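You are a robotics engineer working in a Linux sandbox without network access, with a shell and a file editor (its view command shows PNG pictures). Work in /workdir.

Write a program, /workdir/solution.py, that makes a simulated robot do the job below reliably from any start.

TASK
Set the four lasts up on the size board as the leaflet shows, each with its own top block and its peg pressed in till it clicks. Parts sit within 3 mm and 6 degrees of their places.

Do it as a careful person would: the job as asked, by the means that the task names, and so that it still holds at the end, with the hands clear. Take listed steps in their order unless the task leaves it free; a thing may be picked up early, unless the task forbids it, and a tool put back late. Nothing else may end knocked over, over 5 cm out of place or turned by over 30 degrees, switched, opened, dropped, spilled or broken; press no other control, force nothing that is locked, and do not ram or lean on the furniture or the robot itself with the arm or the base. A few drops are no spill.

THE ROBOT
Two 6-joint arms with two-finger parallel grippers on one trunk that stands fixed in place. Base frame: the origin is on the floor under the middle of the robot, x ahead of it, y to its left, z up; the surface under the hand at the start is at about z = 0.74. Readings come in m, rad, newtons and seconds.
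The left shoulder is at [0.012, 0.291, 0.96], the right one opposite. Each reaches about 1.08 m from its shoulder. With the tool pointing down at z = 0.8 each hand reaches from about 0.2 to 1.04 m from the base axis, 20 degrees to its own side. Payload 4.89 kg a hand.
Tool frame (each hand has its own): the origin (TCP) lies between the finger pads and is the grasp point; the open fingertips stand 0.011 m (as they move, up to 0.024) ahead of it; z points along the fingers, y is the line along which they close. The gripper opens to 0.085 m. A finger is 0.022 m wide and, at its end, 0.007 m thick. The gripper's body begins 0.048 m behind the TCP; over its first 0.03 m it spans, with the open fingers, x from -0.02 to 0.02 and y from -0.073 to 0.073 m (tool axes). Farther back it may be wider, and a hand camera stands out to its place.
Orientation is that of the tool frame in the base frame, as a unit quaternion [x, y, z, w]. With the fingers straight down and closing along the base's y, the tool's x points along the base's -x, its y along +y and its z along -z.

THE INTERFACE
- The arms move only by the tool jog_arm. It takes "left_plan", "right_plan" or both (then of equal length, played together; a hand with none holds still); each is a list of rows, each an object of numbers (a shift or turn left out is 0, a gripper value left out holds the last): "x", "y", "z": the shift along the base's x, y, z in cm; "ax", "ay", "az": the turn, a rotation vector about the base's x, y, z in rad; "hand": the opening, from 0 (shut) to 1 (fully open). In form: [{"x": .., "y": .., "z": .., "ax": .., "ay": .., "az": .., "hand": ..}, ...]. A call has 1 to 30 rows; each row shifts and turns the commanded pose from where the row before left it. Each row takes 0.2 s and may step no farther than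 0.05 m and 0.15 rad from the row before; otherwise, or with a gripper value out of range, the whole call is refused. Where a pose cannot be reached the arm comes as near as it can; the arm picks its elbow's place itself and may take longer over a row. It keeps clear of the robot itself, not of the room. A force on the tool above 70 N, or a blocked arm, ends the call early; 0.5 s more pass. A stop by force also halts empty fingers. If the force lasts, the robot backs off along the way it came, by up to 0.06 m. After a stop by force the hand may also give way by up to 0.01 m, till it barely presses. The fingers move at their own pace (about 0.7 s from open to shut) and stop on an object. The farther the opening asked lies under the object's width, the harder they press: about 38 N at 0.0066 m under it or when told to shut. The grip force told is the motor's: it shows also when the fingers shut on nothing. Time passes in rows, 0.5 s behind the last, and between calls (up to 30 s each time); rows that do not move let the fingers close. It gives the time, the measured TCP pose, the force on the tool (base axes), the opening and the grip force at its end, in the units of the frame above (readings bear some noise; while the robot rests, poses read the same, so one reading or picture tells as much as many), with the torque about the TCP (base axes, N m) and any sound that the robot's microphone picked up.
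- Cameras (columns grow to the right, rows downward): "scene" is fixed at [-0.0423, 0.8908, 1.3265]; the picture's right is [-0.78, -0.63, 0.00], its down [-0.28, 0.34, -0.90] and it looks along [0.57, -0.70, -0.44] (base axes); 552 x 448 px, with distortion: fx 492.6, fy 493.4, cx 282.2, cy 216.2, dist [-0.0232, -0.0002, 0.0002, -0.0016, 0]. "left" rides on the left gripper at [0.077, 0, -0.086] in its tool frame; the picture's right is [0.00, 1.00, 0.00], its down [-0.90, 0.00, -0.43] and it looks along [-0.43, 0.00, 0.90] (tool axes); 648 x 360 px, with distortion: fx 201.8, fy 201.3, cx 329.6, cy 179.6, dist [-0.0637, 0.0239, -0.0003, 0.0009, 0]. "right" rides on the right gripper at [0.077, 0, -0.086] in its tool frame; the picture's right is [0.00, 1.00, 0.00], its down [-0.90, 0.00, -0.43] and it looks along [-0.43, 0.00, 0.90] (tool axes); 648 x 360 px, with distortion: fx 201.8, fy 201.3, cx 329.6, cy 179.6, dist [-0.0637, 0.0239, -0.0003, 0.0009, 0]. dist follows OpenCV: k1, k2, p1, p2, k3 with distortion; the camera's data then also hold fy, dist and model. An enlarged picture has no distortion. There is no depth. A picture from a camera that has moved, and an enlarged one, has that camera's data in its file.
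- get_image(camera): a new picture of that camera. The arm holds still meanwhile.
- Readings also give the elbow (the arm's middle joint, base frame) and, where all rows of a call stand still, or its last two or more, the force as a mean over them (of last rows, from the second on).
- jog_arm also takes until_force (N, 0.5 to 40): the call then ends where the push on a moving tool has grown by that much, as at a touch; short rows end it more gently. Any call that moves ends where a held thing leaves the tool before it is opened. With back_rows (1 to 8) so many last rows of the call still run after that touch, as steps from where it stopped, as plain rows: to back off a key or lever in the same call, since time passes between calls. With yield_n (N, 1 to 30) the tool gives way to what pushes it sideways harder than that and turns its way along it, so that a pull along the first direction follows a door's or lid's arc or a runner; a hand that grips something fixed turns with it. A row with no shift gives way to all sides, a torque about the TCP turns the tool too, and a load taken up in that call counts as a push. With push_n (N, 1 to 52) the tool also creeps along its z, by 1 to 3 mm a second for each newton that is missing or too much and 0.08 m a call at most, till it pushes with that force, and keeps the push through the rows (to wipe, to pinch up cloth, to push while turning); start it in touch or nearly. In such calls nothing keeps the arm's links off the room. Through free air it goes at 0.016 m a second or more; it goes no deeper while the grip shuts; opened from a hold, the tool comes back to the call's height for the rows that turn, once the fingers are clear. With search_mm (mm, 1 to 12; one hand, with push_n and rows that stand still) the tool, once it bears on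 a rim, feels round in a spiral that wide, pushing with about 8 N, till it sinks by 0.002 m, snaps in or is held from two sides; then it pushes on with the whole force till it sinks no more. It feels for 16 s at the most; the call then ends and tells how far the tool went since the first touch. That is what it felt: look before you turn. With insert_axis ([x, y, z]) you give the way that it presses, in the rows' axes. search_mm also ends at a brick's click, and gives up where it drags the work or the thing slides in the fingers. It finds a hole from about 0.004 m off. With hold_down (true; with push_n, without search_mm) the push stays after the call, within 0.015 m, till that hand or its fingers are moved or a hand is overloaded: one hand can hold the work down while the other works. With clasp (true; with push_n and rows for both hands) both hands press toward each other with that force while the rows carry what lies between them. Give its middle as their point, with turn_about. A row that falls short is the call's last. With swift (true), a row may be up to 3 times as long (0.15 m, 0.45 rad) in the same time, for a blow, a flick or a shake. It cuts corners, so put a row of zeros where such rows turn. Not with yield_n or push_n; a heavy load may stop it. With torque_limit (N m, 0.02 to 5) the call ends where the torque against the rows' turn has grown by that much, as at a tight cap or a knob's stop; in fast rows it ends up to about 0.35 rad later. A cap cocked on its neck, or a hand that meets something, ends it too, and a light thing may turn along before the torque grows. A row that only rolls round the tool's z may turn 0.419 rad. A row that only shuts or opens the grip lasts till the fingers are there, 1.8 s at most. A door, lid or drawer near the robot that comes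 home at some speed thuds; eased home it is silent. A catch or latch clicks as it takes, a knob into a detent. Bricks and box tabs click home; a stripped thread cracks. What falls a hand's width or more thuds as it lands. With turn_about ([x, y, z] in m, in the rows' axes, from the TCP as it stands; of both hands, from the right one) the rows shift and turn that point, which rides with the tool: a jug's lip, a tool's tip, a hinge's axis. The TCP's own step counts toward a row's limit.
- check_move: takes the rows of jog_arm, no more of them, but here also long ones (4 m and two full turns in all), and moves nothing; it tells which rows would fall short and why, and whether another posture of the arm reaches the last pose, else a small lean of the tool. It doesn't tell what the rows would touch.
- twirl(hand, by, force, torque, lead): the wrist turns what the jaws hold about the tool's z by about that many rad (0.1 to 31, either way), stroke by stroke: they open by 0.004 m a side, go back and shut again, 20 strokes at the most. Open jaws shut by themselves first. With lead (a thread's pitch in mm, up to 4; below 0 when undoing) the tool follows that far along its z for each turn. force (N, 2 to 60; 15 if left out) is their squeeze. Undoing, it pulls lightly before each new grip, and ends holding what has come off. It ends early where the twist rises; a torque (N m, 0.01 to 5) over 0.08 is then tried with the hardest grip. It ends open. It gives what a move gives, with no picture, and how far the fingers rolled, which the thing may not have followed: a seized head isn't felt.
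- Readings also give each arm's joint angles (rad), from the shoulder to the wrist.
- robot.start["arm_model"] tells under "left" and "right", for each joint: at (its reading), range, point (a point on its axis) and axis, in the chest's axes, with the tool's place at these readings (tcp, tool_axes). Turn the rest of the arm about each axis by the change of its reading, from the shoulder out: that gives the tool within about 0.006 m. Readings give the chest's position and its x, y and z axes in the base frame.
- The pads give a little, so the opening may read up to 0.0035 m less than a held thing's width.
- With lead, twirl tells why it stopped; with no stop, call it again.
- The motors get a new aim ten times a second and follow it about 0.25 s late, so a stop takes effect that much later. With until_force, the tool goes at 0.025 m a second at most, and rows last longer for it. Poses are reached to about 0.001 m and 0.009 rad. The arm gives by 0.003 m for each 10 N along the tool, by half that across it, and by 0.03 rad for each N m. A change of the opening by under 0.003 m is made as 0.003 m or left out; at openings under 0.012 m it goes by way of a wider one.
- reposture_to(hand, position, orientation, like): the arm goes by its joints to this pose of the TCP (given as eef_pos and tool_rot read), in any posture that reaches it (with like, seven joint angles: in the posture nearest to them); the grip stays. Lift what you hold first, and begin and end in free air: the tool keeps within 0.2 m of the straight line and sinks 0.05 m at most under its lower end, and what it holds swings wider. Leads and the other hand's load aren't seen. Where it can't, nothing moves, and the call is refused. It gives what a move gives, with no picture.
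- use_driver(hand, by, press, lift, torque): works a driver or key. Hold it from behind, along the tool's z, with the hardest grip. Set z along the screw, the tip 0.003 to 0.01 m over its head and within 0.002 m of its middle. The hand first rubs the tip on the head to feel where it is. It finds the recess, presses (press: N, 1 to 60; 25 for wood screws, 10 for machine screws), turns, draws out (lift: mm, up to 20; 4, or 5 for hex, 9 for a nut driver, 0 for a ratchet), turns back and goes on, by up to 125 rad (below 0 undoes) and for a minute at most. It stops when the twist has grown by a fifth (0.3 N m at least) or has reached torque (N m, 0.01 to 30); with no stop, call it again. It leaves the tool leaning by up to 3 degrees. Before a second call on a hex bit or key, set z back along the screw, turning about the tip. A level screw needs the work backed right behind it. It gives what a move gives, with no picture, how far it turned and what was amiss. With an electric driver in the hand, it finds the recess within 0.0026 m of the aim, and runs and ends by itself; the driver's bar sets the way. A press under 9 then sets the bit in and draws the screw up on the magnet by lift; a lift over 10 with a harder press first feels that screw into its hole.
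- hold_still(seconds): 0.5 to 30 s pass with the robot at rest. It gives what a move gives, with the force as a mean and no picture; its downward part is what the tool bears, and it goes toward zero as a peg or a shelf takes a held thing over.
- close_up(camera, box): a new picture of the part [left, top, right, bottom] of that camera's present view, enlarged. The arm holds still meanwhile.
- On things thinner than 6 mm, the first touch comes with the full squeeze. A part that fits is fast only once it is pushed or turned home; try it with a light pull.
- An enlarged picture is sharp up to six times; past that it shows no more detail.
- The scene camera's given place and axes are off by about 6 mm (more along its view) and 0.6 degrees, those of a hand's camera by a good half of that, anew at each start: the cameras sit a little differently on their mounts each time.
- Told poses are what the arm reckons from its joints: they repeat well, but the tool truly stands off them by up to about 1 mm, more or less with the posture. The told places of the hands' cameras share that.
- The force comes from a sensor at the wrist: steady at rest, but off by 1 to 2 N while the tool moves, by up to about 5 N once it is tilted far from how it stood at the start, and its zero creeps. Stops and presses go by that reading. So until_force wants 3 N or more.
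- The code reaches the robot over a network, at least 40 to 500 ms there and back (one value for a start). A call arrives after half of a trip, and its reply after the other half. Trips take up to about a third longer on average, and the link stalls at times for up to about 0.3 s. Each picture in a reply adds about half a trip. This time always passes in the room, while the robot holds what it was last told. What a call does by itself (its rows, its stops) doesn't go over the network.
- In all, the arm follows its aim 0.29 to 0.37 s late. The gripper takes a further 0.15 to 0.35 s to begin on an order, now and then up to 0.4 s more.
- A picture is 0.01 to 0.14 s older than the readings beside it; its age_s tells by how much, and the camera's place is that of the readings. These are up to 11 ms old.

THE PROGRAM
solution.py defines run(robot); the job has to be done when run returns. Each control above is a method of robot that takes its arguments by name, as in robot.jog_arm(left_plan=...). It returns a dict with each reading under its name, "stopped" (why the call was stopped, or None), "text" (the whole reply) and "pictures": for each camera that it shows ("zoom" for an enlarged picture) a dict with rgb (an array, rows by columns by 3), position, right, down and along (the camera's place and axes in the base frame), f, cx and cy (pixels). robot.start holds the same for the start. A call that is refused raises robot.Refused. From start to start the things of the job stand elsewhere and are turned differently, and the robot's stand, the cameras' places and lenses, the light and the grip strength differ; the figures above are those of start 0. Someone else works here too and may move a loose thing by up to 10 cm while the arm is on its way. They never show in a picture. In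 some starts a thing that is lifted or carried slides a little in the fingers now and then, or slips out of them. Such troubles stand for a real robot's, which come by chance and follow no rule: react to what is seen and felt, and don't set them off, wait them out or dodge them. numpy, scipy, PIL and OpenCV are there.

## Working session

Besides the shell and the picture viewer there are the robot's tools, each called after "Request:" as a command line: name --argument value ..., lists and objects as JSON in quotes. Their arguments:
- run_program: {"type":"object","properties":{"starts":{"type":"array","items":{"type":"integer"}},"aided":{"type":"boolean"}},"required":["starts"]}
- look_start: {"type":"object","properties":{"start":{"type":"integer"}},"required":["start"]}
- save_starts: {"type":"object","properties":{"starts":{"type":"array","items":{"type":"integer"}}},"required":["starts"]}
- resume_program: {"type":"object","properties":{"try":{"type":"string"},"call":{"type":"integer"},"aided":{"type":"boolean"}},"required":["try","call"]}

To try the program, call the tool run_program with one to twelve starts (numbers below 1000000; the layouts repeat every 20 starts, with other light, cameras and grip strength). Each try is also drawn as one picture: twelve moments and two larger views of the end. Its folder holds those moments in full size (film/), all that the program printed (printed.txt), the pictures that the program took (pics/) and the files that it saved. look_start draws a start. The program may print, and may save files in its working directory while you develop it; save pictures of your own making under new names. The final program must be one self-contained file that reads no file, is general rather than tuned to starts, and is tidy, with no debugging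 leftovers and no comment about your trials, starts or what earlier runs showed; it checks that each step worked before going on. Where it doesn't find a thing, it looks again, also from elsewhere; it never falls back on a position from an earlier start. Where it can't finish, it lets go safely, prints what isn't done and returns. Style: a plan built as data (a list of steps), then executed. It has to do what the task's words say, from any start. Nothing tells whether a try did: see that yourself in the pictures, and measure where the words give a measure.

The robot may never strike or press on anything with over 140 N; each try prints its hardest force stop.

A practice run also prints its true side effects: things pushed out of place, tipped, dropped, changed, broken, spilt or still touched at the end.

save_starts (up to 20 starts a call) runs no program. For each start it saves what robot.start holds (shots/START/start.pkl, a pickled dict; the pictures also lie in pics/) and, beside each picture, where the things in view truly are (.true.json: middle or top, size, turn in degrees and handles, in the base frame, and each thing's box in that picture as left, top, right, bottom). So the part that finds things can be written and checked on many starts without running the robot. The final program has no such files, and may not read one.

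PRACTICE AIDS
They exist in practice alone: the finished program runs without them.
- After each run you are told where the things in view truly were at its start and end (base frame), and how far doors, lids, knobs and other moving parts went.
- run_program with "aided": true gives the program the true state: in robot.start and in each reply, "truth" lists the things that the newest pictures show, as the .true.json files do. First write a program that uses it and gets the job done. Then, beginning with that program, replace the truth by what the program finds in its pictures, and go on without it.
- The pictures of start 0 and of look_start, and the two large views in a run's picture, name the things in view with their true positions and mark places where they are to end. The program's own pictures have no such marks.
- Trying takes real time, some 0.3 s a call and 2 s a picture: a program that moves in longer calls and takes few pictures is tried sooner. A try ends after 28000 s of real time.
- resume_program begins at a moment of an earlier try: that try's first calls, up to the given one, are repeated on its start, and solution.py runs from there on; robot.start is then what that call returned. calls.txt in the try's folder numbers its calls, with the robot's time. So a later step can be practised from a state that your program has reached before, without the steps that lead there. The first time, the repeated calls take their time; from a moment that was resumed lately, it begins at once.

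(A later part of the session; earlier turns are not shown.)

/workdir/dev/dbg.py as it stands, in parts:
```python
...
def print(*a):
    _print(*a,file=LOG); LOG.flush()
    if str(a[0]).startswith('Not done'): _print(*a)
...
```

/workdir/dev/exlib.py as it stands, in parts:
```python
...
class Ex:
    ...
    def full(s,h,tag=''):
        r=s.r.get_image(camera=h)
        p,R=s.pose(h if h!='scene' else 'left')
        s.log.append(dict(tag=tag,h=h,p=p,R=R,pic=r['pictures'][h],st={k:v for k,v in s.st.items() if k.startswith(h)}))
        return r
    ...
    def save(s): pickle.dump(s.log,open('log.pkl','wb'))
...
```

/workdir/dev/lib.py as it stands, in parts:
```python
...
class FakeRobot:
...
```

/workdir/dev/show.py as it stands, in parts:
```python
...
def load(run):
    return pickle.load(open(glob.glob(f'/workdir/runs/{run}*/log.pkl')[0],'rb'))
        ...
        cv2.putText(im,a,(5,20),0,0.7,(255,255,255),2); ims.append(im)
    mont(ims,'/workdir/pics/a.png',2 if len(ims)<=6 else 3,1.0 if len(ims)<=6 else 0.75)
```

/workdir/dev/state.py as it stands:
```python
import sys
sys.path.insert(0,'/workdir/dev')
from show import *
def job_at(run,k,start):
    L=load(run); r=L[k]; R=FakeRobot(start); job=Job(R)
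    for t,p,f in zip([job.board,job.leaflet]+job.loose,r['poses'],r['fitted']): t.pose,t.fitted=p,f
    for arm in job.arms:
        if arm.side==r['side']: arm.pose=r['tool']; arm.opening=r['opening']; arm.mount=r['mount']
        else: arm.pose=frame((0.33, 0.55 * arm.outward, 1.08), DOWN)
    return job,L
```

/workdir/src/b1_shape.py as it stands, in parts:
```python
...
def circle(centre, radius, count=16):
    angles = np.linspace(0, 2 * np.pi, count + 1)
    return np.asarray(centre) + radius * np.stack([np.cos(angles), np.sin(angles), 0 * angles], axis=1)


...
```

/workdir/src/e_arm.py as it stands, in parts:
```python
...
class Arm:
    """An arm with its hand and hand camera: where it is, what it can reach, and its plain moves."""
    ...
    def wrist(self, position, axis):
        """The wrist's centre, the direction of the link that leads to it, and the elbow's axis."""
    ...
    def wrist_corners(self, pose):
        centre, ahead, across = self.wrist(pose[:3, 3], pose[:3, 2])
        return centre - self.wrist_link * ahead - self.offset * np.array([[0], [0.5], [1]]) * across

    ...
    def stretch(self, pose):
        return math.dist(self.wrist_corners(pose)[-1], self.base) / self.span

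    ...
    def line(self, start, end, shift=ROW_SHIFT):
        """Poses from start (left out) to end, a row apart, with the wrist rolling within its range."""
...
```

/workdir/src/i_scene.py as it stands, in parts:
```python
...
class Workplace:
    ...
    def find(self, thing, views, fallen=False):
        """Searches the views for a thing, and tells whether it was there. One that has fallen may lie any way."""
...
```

```bash
cd /workdir && cat > /tmp/t4.py <<'EOF'
import sys,re; sys.path.insert(0,'/workdir/dev')
from state import *
out=pickle.load(open('runs/020_start63/probe.pkl','rb')); arm=Arm(FakeRobot(63),'left')
C=Counter(re.sub(r'[\d.]+','N',t)[:260] for p,t in out)
for k,v in C.most_common(6): print(v,k)
print(arm.base,arm.span,arm.offset,arm.wrist_link,arm.tool_link)
import PIL.Image,PIL.ImageDraw
im=np.full((760,1300,3),255,np.uint8)
for p,t in out:
    ok='every row' in t; col=(0,160,0) if ok else (255,0,0) if 'row 3' in t and 'row 2' not in t else (200,200,200)
    c=arm.wrist_corners(p); w=arm.wrist(p[:3,3],p[:3,2])[0]
    for k,q in enumerate((w,c[-1])): cv2.circle(im,(int(380+650*k-q[1]*420),int(450-q[0]*500)),3,col,-1)
for k in (0,1):
    for x in np.arange(0,0.8,0.1): cv2.line(im,(30+650*k,int(450-x*500)),(620+650*k,int(450-x*500)),(220,220,220))
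    for y in (0.291,0,-0.291): cv2.circle(im,(int(380+650*k-y*420),450),8,(0,0,255),2)
PIL.Image.fromarray(im[:560]).save('pics/a.png')
EOF
python3 /tmp/t4.py
```

```text
670 every row is in reach
45 left hand would fall short: row N, N (row N: joint N at its end (N is at the shoulder); short by N m and N rad; no clear posture reaches the last pose from here)
38 left hand would fall short: row N, N (row N: joint N at its end (N is at the shoulder); short by N m and N rad; another posture of the arm reaches the last pose)
35 left hand would fall short: row N (row N: joint N at its end (N is at the shoulder); short by N m and N rad; another posture of the arm reaches the last pose)
22 left hand would fall short: row N (row N: the arm would meet the robot's body; short by N m and N rad; no clear posture reaches the last pose from here)
20 left hand would fall short: row N (row N: the arm would meet the other arm; short by N m and N rad; no clear posture reaches the last pose from here)
[0.0601 0.4199 0.96  ] 0.8170532569688215 -0.13400747999999998 0.09998888000000004 0.24203615
```

View /workdir/pics/a.png

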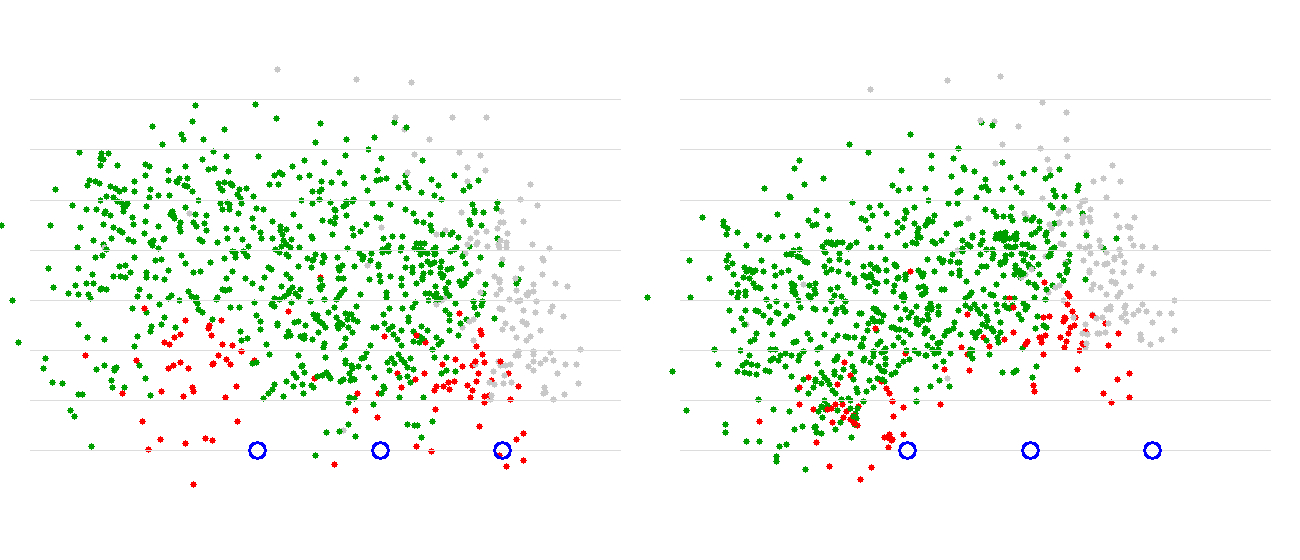

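```bash
cd /workdir && cat >> /tmp/t4.py <<'EOF'
print()
rows=[]
for p,t in out:
    if 'row 2' in t or 'row 1' in t: continue
    w=arm.wrist(p[:3,3],p[:3,2])[0]; c=arm.wrist_corners(p)
    rows.append((('every' in t),np.linalg.norm((w-arm.base)[:2]),np.linalg.norm((w-arm.base*(1,-1,1))[:2]),w[0],np.linalg.norm((p[:3,3]-arm.base)[:2]),np.linalg.norm((p[:3,3]-arm.base*(1,-1,1))[:2]),arm.stretch(p),p[0,3],p[2,3],t[t.find(': ',30)+2:][:40]))
A=np.array([r[:-1] for r in rows],float)
for own,oth,x in ((0.27,0.3,0.1),(0.28,0.35,0.1),(0.3,0.38,0.1),(0.3,0.4,0.15)):
    k=(A[:,1]>own)&(A[:,2]>oth)&(A[:,3]>x)&(A[:,4]>0.2)&(A[:,5]>0.25); print(own,oth,x,'kept ok',(k&(A[:,0]==1)).sum(),'of',(A[:,0]==1).sum(),'bad',(k&(A[:,0]==0)).sum())
k=(A[:,1]>0.27)&(A[:,2]>0.3)&(A[:,3]>0.1)&(A[:,0]==0)
for i in np.flatnonzero(k): print(A[i,1:].round(2),rows[i][-1])
EOF
python3 /tmp/t4.py | sed -n '8,$p'; python3 -c "
import pickle;d=pickle.load(open('/workdir/shots/3/start.pkl','rb'));print(d['arm_model']['left']['range'])"
```

```text
0.27 0.3 0.1 kept ok 562 of 670 bad 10
0.28 0.35 0.1 kept ok 544 of 670 bad 6
0.3 0.38 0.1 kept ok 499 of 670 bad 3
0.3 0.4 0.15 kept ok 466 of 670 bad 1
[0.28 0.58 0.14 0.48 0.39 0.27 0.17 0.79] the arm would meet the robot's body; sho
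[0.42 0.43 0.11 0.37 0.48 0.38 0.11 0.78] the arm would meet the robot's body; sho
[0.64 0.31 0.27 0.68 0.27 0.71 0.25 0.96] the arm would meet the other arm; short 
[0.51 0.34 0.14 0.49 0.41 0.62 0.22 1.05] the arm would meet the other arm; short 
[0.48 0.37 0.13 0.48 0.37 0.58 0.13 1.03] the arm would meet the other arm; short 
[0.47 0.39 0.15 0.47 0.39 0.43 0.15 0.77] the arm would meet the robot's body; sho
[0.4  0.63 0.34 0.19 0.71 0.4  0.18 0.8 ] the arm would meet the robot's body; sho
[0.3  0.67 0.28 0.2  0.65 0.29 0.11 0.86] the arm would meet the robot's body; sho
[0.54 0.33 0.15 0.54 0.33 0.61 0.15 0.99] the arm would meet the other arm; short 
[0.55 0.35 0.22 0.66 0.22 0.61 0.17 1.03] the arm would meet the other arm; short 
[0.46 0.44 0.23 0.48 0.38 0.43 0.17 0.79] the arm would meet the robot's body; sho
[0.53 0.37 0.23 0.38 0.48 0.55 0.13 0.77] the arm would meet the robot's body; sho
[0.37 0.48 0.11 0.16 0.69 0.37 0.1  0.82] the arm would meet the robot's body; sho
[0.31 1.13 0.19 0.1  0.93 0.4  0.1  0.99] the arm would meet the robot's body; sho
[[-2.96706, 2.96706], [-1.65806, 1.95477], [0.0, 0.0], [0.03491, 2.86234], [-1.15192, 4.76475], [-2.96706, 2.96706], [-3.05433, 3.05433]]
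```

```bash
cd /workdir && ls && wc -l src/*.py && ls dev runs | head -150
```

```text
dev
pics
runs
shots
solution.py
src
src_018
start0
   86 src/a_head.py
   91 src/b1_shape.py
   27 src/b2_table.py
  123 src/b3_parts.py
   46 src/b4_hand.py
  149 src/c_view.py
  148 src/d_fit.py
  156 src/e_arm.py
   70 src/f_things.py
  192 src/g_parts.py
  158 src/h_plan.py
  188 src/i_scene.py
  238 src/j_job.py
 1672 total
dev:
build.py
cal0.pkl
cal0.py
cal1.pkl
cal1.py
calf.py
carve.py
colstat.py
d1.py
data0.py
dbg.py
det.py
drop.py
ed.py
exlib.py
falltest.py
fitboard.py
fitmodel.py
handviz.py
lib.py
marks.py
model.pkl
mont.py
odd.py
orth.py
orth2.py
paintstat.py
plantest.py
poses.pkl
prep.pkl
prep.py
probe.py
show.py
state.py
story.py
t1.py
table.txt
tr.py
x1.py
x2.py
x3.py

runs:
002_start0
003_start0
004_start0
005_start0
006_start4
007_start0
008_start20
008_start23
009_start21
009_start22
009_start24
009_start25
009_start26
009_start27
009_start28
009_start29
009_start30
010_start29
010_start30
011_start31
011_start32
011_start33
011_start34
011_start35
011_start36
011_start37
011_start38
011_start39
012_start40
013_start40
013_start43
013_start44
013_start55
014_start40
015_start43
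015_start44
015_start55
016_start44
017_start44
017_start46
017_start50
017_start55
018_start41
018_start42
018_start45
018_start48
018_start49
018_start50
018_start52
018_start53
018_start54
018_start58
019_start60
019_start63
019_start64
019_start67
020_start63
```

```bash
cd /workdir && cat src/a_head.py src/b1_shape.py src/b2_table.py src/b3_parts.py src/b4_hand.py
```

```text
"""Sets four shoe lasts up on the size board: lasts into their pockets, top blocks onto
the lasts, pegs through the blocks till they click.

Things are found by fitting their shapes to the edges in the hand cameras' pictures.
Lengths are in metres unless a name or comment says mm; a pose is a 4 x 4 matrix.
"""
import functools
import itertools
import math
import operator
from collections import Counter, namedtuple

import cv2
import numpy as np
from scipy.ndimage import maximum_filter1d
from scipy.spatial import ConvexHull
from scipy.spatial.transform import Rotation

MM = 0.001
TABLE = 0.74
COLOURS = ("white", "blue", "yellow", "red")
HANDS = ("left", "right")
X, Y, Z = np.eye(3)


# ---------------------------------------------------------------- poses

def turn(vector):
    return Rotation.from_rotvec(vector).as_matrix()


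def rotvec(matrix):
    return Rotation.from_matrix(matrix[:3, :3]).as_rotvec()


def frame(position=(0, 0, 0), rotation=np.eye(3)):
    pose = np.eye(4)
    pose[:3, :3], pose[:3, 3] = rotation, position
    return pose


def inverse(pose):
    return frame(-pose[:3, :3].T @ pose[:3, 3], pose[:3, :3].T)


def place(pose, points):
    return np.asarray(points) @ pose[:3, :3].T + pose[:3, 3]


def shifted(pose, offset):
    return frame(offset) @ pose


def turned(pose, vector, about):
    return frame(about, turn(vector)) @ frame(-np.asarray(about)) @ pose


def difference(start, end):
    """The shift and the turn from one pose to another, in the base frame."""
    return np.r_[end[:3, 3] - start[:3, 3], rotvec(end[:3, :3] @ start[:3, :3].T)]


def unit(vector):
    return vector / np.maximum(np.linalg.norm(vector, axis=-1, keepdims=True), 1e-12)


def wrap(angle):
    return (angle + np.pi) % (2 * np.pi) - np.pi


def angle_between(a, b):
    return float(np.arccos(np.clip(unit(a) @ unit(b), -1, 1)))


def swing(a, b):
    """The shortest turn that takes direction a to direction b."""
    axis = np.cross(a, b)
    if np.linalg.norm(axis) < 1e-9:
        axis = np.cross(a, X if abs(a[0]) < 0.9 else Y)
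    return turn(unit(axis) * angle_between(a, b))


def heading(vector):
    return float(np.arctan2(vector[1], vector[0]))


# ---------------------------------------------------------------- shapes

class Shape:
    """A closed triangle mesh with the lines that show on it.

    lofts: (rings, paints) each; rings are closed sections of equal length, paints name
    the colour between one ring and the next. marks: (line, surface normal or zeros, cue) each;
    walking along the line, the cue is strong on the left and weak on the right.
    rimmed: whether the silhouette counts among its lines.
    """

    def __init__(self, lofts, marks=(), rimmed=True):
        self.rimmed = rimmed
        points, faces, paints = [], [], []
        for rings, colours in lofts:
            rings = np.asarray(rings)
            count, size = rings.shape[:2]
            index = sum(map(len, points)) + np.arange(count * size).reshape(count, size)
            points.append(rings.reshape(-1, 3))
            following = np.roll(index, -1, axis=1)
            for i, j in itertools.product(range(count - 1), range(size)):
                a, b, c, d = index[i, j], following[i, j], following[i + 1, j], index[i + 1, j]
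                faces += [(a, b, c), (a, c, d)]
                paints += 2 * [colours[i] if isinstance(colours[i], str) else colours[i][j]]
            for ring, paint in ((index[0, ::-1], colours[0]), (index[-1], colours[-1])):
                for j in range(size // 2 - 1):
                    faces += [(ring[j], ring[j + 1], ring[-j - 2]), (ring[j], ring[-j - 2], ring[-j - 1])]
                    paints += 2 * [paint]
        self.points, self.faces, self.paints = np.concatenate(points), np.array(faces), np.array(paints)
        corners = self.points[self.faces]
        self.middles = corners.mean(axis=1)
        spans = np.cross(corners[:, 1] - corners[:, 0], corners[:, 2] - corners[:, 0])
        self.normals, self.areas = unit(spans), np.linalg.norm(spans, axis=1) / 2
        owner = {(face[k], face[(k + 1) % 3]): n for n, face in enumerate(faces) for k in range(3)}
        self.edges = np.array(list(owner))
        self.own_face = np.array(list(owner.values()))
        self.far_face = np.array([owner[b, a] for a, b in owner])
        volumes = np.linalg.det(corners)
        self.centre = volumes @ corners.sum(axis=1) / (4 * volumes.sum())
        self.radius = np.linalg.norm(self.points - self.centre, axis=1).max()
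        self.marks = [np.concatenate(column) for column in zip(*(self._mark(*mark) for mark in marks))]
        self.skin, self.skin_face = self._scatter(600)

    @staticmethod
    def _mark(line, normal, cue):
        line = np.asarray(line, float)
        normals = np.broadcast_to(normal, (len(line) - 1, 3))
        return (line[1:] + line[:-1]) / 2, unit(np.diff(line, axis=0)), normals, np.full(len(normals), cue)

    def _scatter(self, count):
        """Points spread evenly over the surface, and the face of each."""
        steps = (np.arange(count) + 0.5) / count
        face = np.searchsorted(np.cumsum(self.areas), steps * self.areas.sum())
        u, v = (np.outer([0.7548777, 0.5698403], np.arange(count)) + 0.5) % 1
        weights = np.stack([1 - np.sqrt(u), np.sqrt(u) * (1 - v), np.sqrt(u) * v], axis=1)
        return np.einsum("nk,nkd->nd", weights, self.points[self.faces[face]]), face

    def rim(self, eye, spacing):
        """Samples along the edges where the surface turns away from the eye: (edge, fraction)."""
        facing = np.einsum("ij,ij->i", self.normals, eye - self.middles) > 0
        edge = np.flatnonzero(facing[self.own_face] & ~facing[self.far_face])
        ends = self.points[self.edges[edge]]
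        reach = np.r_[0, np.cumsum(np.linalg.norm(ends[:, 1] - ends[:, 0], axis=1))]
        stops = np.arange(spacing / 2, reach[-1], spacing)
        k = np.searchsorted(reach, stops) - 1
        return edge[k], (stops - reach[k]) / (reach[k + 1] - reach[k])

    def hides(self, eye, points, margin=2 * MM):
        """Which of the points lie behind the shape as seen from the eye."""
        front = np.einsum("ij,ij->i", self.normals, eye - self.middles) > 0
        a, b, c = (self.points[self.faces[front, k]] - eye for k in range(3))
        rays = points - eye
        sides = [rays @ np.cross(p, q).T for p, q in ((b, a), (c, b), (a, c))]
        through = (sides[0] > 0) & (sides[1] > 0) & (sides[2] > 0)
        limit = 1 - margin / np.linalg.norm(rays, axis=1)
        nearer = np.einsum("ij,ij->i", a, self.normals[front]) > limit[:, None] * (rays @ self.normals[front].T)
        return (through & nearer).any(axis=1)


def circle(centre, radius, count=16):
    angles = np.linspace(0, 2 * np.pi, count + 1)
    return np.asarray(centre) + radius * np.stack([np.cos(angles), np.sin(angles), 0 * angles], axis=1)


def section_ring(row):
    """A row of LAST_SECTIONS as a closed ring, up the left side and down the right."""
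    width, height = np.reshape(row[2:], (-1, 2)).T
    y = row[1] + np.r_[width, -width[::-1]]
    return np.stack([np.full(len(y), row[0]), y, np.r_[height, height[::-1]]], axis=1)


# Sections through the largest last with its block on, from heel to toe, in mm: x, the middle's y,
# then (half width, height) from the sole up. The other sizes are scaled copies.
LAST_SECTIONS = MM * np.array([
    [-94.5, 0.7, 3.5, 0.0, 3.0, 9.3, 2.0, 20.6, 0.9, 31.8, 1.0, 35.2, 0.8, 38.0, 0.8, 45.1, 0.6, 45.8],
    [-92.5, 0.6, 9.4, 0.0, 9.5, 9.1, 8.4, 20.7, 5.8, 31.8, 4.7, 37.7, 4.6, 43.3, 4.1, 57.6, 3.5, 61.7],
    [-88.5, 0.4, 16.1, 0.0, 16.9, 8.9, 15.9, 20.8, 13.4, 31.8, 10.2, 38.7, 8.3, 45.8, 8.2, 63.9, 8.0, 70.7],
    [-82.0, 0.4, 21.3, 0.0, 22.4, 9.0, 21.4, 20.9, 18.3, 31.8, 14.1, 38.8, 11.5, 46.5, 11.5, 66.1, 10.7, 75.6],
    [-74.0, 0.4, 24.3, 0.0, 26.0, 9.5, 24.6, 20.9, 20.8, 31.8, 16.4, 38.9, 13.1, 46.8, 13.2, 66.7, 12.1, 75.6],
    [-64.0, 0.6, 25.8, 0.0, 27.7, 9.4, 26.1, 21.0, 21.8, 31.8, 17.5, 39.1, 13.9, 47.1, 13.7, 67.0, 13.0, 75.6],
    [-51.0, 1.1, 25.8, 0.0, 27.6, 9.0, 26.4, 21.1, 21.7, 31.8, 17.5, 39.4, 13.9, 47.6, 13.4, 67.4, 13.0, 75.6],
    [-37.8, 1.7, 25.5, 0.0, 27.5, 8.7, 26.3, 20.9, 22.1, 31.8, 17.5, 39.5, 13.9, 47.9, 13.7, 67.6, 13.1, 75.6],
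    [-26.0, 2.1, 25.7, 0.0, 27.5, 8.7, 26.2, 20.8, 22.2, 31.8, 17.8, 39.6, 13.9, 48.0, 13.8, 67.6, 13.4, 75.6],
    [-17.0, 2.5, 25.8, 0.0, 27.7, 8.7, 26.4, 20.8, 22.3, 31.8, 18.0, 39.7, 14.1, 48.0, 13.7, 67.6, 13.4, 75.6],
    [-12.5, 2.7, 26.2, 0.0, 28.0, 8.8, 26.6, 20.9, 22.6, 31.8, 18.4, 39.8, 14.5, 48.1, 14.0, 66.8, 13.3, 74.7],
    [-6.7, 2.7, 27.0, 0.0, 28.6, 9.0, 27.3, 20.9, 22.7, 31.8, 19.2, 40.2, 15.8, 48.7, 14.5, 64.4, 12.8, 71.0],
    [4.9, 2.8, 28.8, 0.0, 30.6, 8.9, 28.8, 20.2, 23.5, 31.8, 21.0, 40.1, 17.9, 48.1, 15.1, 58.2, 12.0, 62.3],
    [14.0, 2.3, 31.2, 0.0, 32.7, 8.4, 30.8, 19.7, 24.7, 31.8, 22.3, 39.1, 19.1, 46.0, 14.8, 52.5, 10.6, 55.6],
    [24.6, 1.5, 33.5, 0.0, 35.2, 7.7, 33.3, 19.4, 26.2, 31.8, 23.2, 36.9, 19.3, 41.9, 14.1, 45.7, 8.7, 47.8],
    [35.0, 0.8, 35.3, 0.0, 36.9, 8.1, 35.1, 18.4, 29.3, 27.7, 24.4, 32.3, 19.0, 35.8, 13.3, 38.4, 7.5, 40.2],
    [46.0, 0.3, 35.6, 0.0, 37.2, 7.0, 35.5, 16.5, 29.6, 24.2, 24.7, 28.2, 18.9, 31.3, 12.9, 33.5, 7.1, 35.0],
    [56.0, -0.3, 34.7, 1.3, 36.5, 6.5, 34.5, 15.0, 28.8, 21.9, 23.8, 25.2, 18.2, 27.9, 12.4, 30.3, 6.5, 31.1],
    [66.3, -0.9, 32.4, 2.7, 34.0, 7.2, 32.0, 14.7, 26.9, 20.3, 22.3, 23.3, 17.1, 25.9, 11.6, 28.0, 5.7, 28.6],
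    [77.0, -1.6, 27.5, 3.9, 28.6, 8.3, 26.9, 14.0, 22.8, 18.4, 19.4, 21.1, 14.9, 22.9, 9.8, 24.5, 4.6, 25.6],
    [86.0, -2.2, 20.3, 5.6, 20.9, 9.6, 19.5, 13.7, 16.5, 16.3, 14.5, 17.9, 11.1, 19.6, 7.1, 20.7, 3.1, 21.4],
    [91.5, -2.7, 11.9, 7.0, 12.0, 9.6, 11.2, 12.4, 9.6, 13.4, 8.7, 14.1, 6.4, 15.0, 4.0, 16.1, 1.4, 16.3],
    [94.5, -3.0, 2.6, 8.0, 2.6, 8.9, 2.6, 10.1, 2.5, 10.2, 2.5, 10.3, 1.6, 10.4, 0.3, 10.9, 0.3, 11.5],
])
NOTCH_BACK, STRIPE, NOTCH_FRONT, TOE_CAP = 7, 11, 14, 18    # rows of LAST_SECTIONS
SEAT, LAST_TOP = 31.8 * MM, 75.6 * MM
PEG_HOLE, THIMBLE = MM * np.array([-23.6, 2.1, 0]), MM * np.array([-62.4, 0.2, 0])
BLOCK_PLAY = 0.6 * MM
SCALE = {"white": 1.0, "blue": 176 / 189, "yellow": 163 / 189, "red": 150 / 189}
HEAD_RADIUS, HEAD_LENGTH, SHAFT_RADIUS, PEG_BITE = 8 * MM, 15 * MM, 3 * MM, 10 * MM
BOARD_SIZE, POCKET_DEPTH, POCKET_PLAY = MM * np.array([235.5, 359.2, 14]), 4 * MM, 0.5 * MM
DOT_X, DOT_RADIUS, DOT_SHIFT, HEEL_X = 16.7 * MM, 9.0 * MM, 13.5 * MM, 35.8 * MM
POCKET_Y = {"white": -131.7 * MM, "blue": -41.6 * MM, "yellow": 46.4 * MM, "red": 131.6 * MM}
HOLDER_SIZE, HOLDER_HOLE, HOLDER_FLOOR = MM * np.array([100, 30, 36]), 28 * MM, 5 * MM
LEAFLET_SIZE, LEAFLET_RIDGE = np.array([0.193, 0.42, 0.265]), 0.145
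TABLE_LOW, TABLE_HIGH = np.array([-0.3, -0.61]), np.array([0.53, 0.61])    # in the board's frame; a wall at +x


def last_rings(colour, first, final, levels=slice(None)):
    return np.array([section_ring(np.r_[row[:2], row[2:].reshape(-1, 2)[levels].ravel()])
                     for row in SCALE[colour] * LAST_SECTIONS[first:final + 1]])


def divided(line, step):
    return [np.linspace(a, b, 2 + int(np.linalg.norm(b - a) / step)) for a, b in zip(line, line[1:])]


def paint_border(ring, toward):
    """Marks along an open run of a ring, between green and a colour that lies toward +x or -x."""
    return [(piece, unit(np.cross(toward * X, piece[1] - piece[0])), "green") for piece in divided(ring[::-toward], 2 * MM)]


def creases(ring):
    """Marks along the sharp edges round a flat end face."""
    return [(piece, np.zeros(3), "shade") for piece in divided(np.vstack([ring, ring[:1]]), 3 * MM)]


def last_shape(colour):
    """Origin: the middle of the sole; x toward the toe."""
    scale, final = SCALE[colour], len(LAST_SECTIONS) - 1
    fore = last_rings(colour, NOTCH_FRONT, final)
    notch = last_rings(colour, NOTCH_BACK, NOTCH_FRONT, slice(3, None))
    thimble = scale * (THIMBLE + LAST_TOP * Z)
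    return Shape(
        [(last_rings(colour, 0, NOTCH_BACK), NOTCH_BACK * ["green"]),
         (last_rings(colour, NOTCH_BACK, NOTCH_FRONT, slice(4)), (NOTCH_FRONT - NOTCH_BACK) * ["green"]),
         (fore, (TOE_CAP - NOTCH_FRONT) * ["green"] + (final - TOE_CAP) * [colour])],
        [(circle(thimble, 6 * MM)[::-1], Z, "green"),
         (circle(thimble, 3.8 * MM)[::-1], Z, "light"),
         (circle(scale * (PEG_HOLE + SEAT * Z), 3.4 * MM)[::-1], Z, "light")]
        + paint_border(fore[TOE_CAP - NOTCH_FRONT], 1) + creases(notch[0]) + creases(notch[-1]))


def block_shapes(colour):
    """The block with all its lines, with those that show once it is seated, and with its peg hole alone.

    It shares its last's frame: seated, both have the same pose.
    """
    rings = last_rings(colour, NOTCH_BACK, NOTCH_FRONT, slice(3, None))
    rings[0, :, 0] += BLOCK_PLAY
    rings[-1, :, 0] -= BLOCK_PLAY
    stripe, paints = STRIPE - NOTCH_BACK, (len(rings) - 1) * ["green"]
    paints[stripe] = 2 * ["green"] + 5 * [colour] + 3 * ["green"]
    hole = [(circle(SCALE[colour] * (PEG_HOLE + LAST_TOP * Z), 3.7 * MM, 36)[::-1], Z, "light")]
    top = hole + paint_border(rings[stripe, 2:-2], 1) + paint_border(rings[stripe + 1, 2:-2], -1)
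    return (Shape([(rings, paints)], top + creases(rings[0]) + creases(rings[-1])),
            Shape([(rings, paints)], top, rimmed=False), Shape([(rings, paints)], hole, rimmed=False))


def shaft_length(colour):
    return SCALE[colour] * (LAST_TOP - SEAT) + PEG_BITE


def peg_shape(colour):
    """Origin: the underside of the head; z from the tip toward the head."""
    length = shaft_length(colour)
    shaft = [(1.2 * MM, -length), (SHAFT_RADIUS, 3.5 * MM - length), (SHAFT_RADIUS, 0)]
    head = [(HEAD_RADIUS, 0), (HEAD_RADIUS, HEAD_LENGTH - 1.4 * MM), (HEAD_RADIUS - 1.2 * MM, HEAD_LENGTH)]
    return Shape([([circle(z * Z, radius, 24)[:-1] for radius, z in profile], 2 * [paint])
                  for profile, paint in ((shaft, "steel"), (head, colour))])


def rectangle(x0, x1, y0, y1):
    return np.array([(x0, y0, 0), (x1, y0, 0), (x1, y1, 0), (x0, y1, 0)])


def pocket_pose(colour):
    """Where a last sits, in the board's frame."""
    return frame((HEEL_X - SCALE[colour] * LAST_SECTIONS[0, 0], POCKET_Y[colour], BOARD_SIZE[2] - POCKET_DEPTH))


def dot_place(colour):
    return np.array([DOT_X, POCKET_Y[colour] + DOT_SHIFT, BOARD_SIZE[2]])


def board_shape():
    """Origin: the foot of the near edge's middle; x toward the toes."""
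    length, width, height = BOARD_SIZE
    marks = []
    for colour in COLOURS:
        rows = SCALE[colour] * LAST_SECTIONS
        half = rows[:, 2::2].max(axis=1)
        rim = np.c_[np.r_[rows[:, 0], rows[::-1, 0]], np.r_[rows[:, 1] + half, (rows[:, 1] - half)[::-1]]]
        run = unit(np.roll(rim, -1, axis=0) - np.roll(rim, 1, axis=0))
        rim = np.c_[rim + POCKET_PLAY * run[:, ::-1] * (-1, 1), np.full(len(rim), POCKET_DEPTH)]
        marks += [(place(pocket_pose(colour), np.vstack([rim, rim[:1]])), Z, "light"),
                  (circle(dot_place(colour), DOT_RADIUS, 20), Z, "shade")]
    foot = rectangle(0, length, -width / 2, width / 2)
    return Shape([([foot, foot + height * Z], ["wood"])], marks, rimmed=False)


def holder_shape():
    """Origin: the middle of its foot; x along its two holes."""
    length, width, height = HOLDER_SIZE
    foot = rectangle(-length / 2, length / 2, -width / 2, width / 2)
    return Shape([([foot, foot + height * Z], ["wood"])],
                 [(circle((x, 0, height), 3.5 * MM)[::-1], Z, "light") for x in (-HOLDER_HOLE, HOLDER_HOLE)])


def leaflet_shape():
    """Origin: the middle of its front edge; the sheet leans toward +x."""
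    depth, width, height = LEAFLET_SIZE
    rings = [rectangle(part * LEAFLET_RIDGE, depth + part * (LEAFLET_RIDGE + MM - depth), -width / 2, width / 2)
             + part * height * Z for part in np.linspace(0, 1, 25)]
    return Shape([(rings, 24 * ["paper"])])


# ---------------------------------------------------------------- the hand's shape

DOWN = np.diag([-1.0, 1.0, -1.0])
FULL_OPENING, EMPTY, PAD_HALF_WIDTH = 85 * MM, 2.5 * MM, 11 * MM
CAMERA_PLACE = MM * np.array([77, 0, -86])


def fingertip(opening):
    """How far the fingertips stand ahead of the TCP."""
    return 0.011 + 0.0546 * (np.sqrt(1 - ((opening / 2 - 0.0052) / 0.05715) ** 2) - 0.757)


def finger_boxes(opening):
    """The fingers and the palm as boxes (low corner, high corner) in the tool frame."""
    gap, tip = opening / 2 / MM, fingertip(opening) / MM
    finger = [(11, gap, gap + 7, tip - 38, tip),
              (8, gap + 7, gap + 13.5, tip - 38, tip - 5),
              (19.5, gap - 1, gap + 14, tip - 52, tip - 38),
              (14, gap + 14, gap + 32, tip - 56, tip - 36),
              (14, gap / 2 + 22, 0.6 * gap + 48, -48, tip - 52),
              (19.5, 0.75 * gap - 3, 0.8 * gap + 15, -48, tip - 52)]
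    return MM * np.array([box for half, near, far, back, front in finger for box in (
        ((-half, near, back), (half, far, front)), ((-half, -far, back), (half, -near, front)))]
        + [((-20, -73, -100), (20, 73, -48))])


BODY_BOXES = MM * np.array([((-39, -42, -300), (39, 42, -98)), ((-55, -18, -124), (-30, 18, -79)),
                            ((39, -14, -125), (99, 14, -82))])
WRIST_BALL = 0.065 * unit(np.array([step for step in itertools.product(range(-2, 3), repeat=3) if any(step)]))


def box_points(low, high, spacing):
    axes = [np.linspace(a, b, 2 + int((b - a) / spacing)) for a, b in zip(low, high)]
    grid = np.stack(np.meshgrid(*axes), axis=-1).reshape(-1, 3)
    return grid[(np.isclose(grid, low) | np.isclose(grid, high)).any(axis=1)]


@functools.cache
def finger_points(opening):
    """Points on the fingers and the palm, in the tool frame."""
    return np.vstack([box_points(low, high, 6 * MM if high[2] > 0 else 14 * MM) for low, high in finger_boxes(opening)])


@functools.cache
def hand_points(opening):
    return np.vstack([finger_points(opening), *(box_points(low, high, 14 * MM) for low, high in BODY_BOXES)])
```

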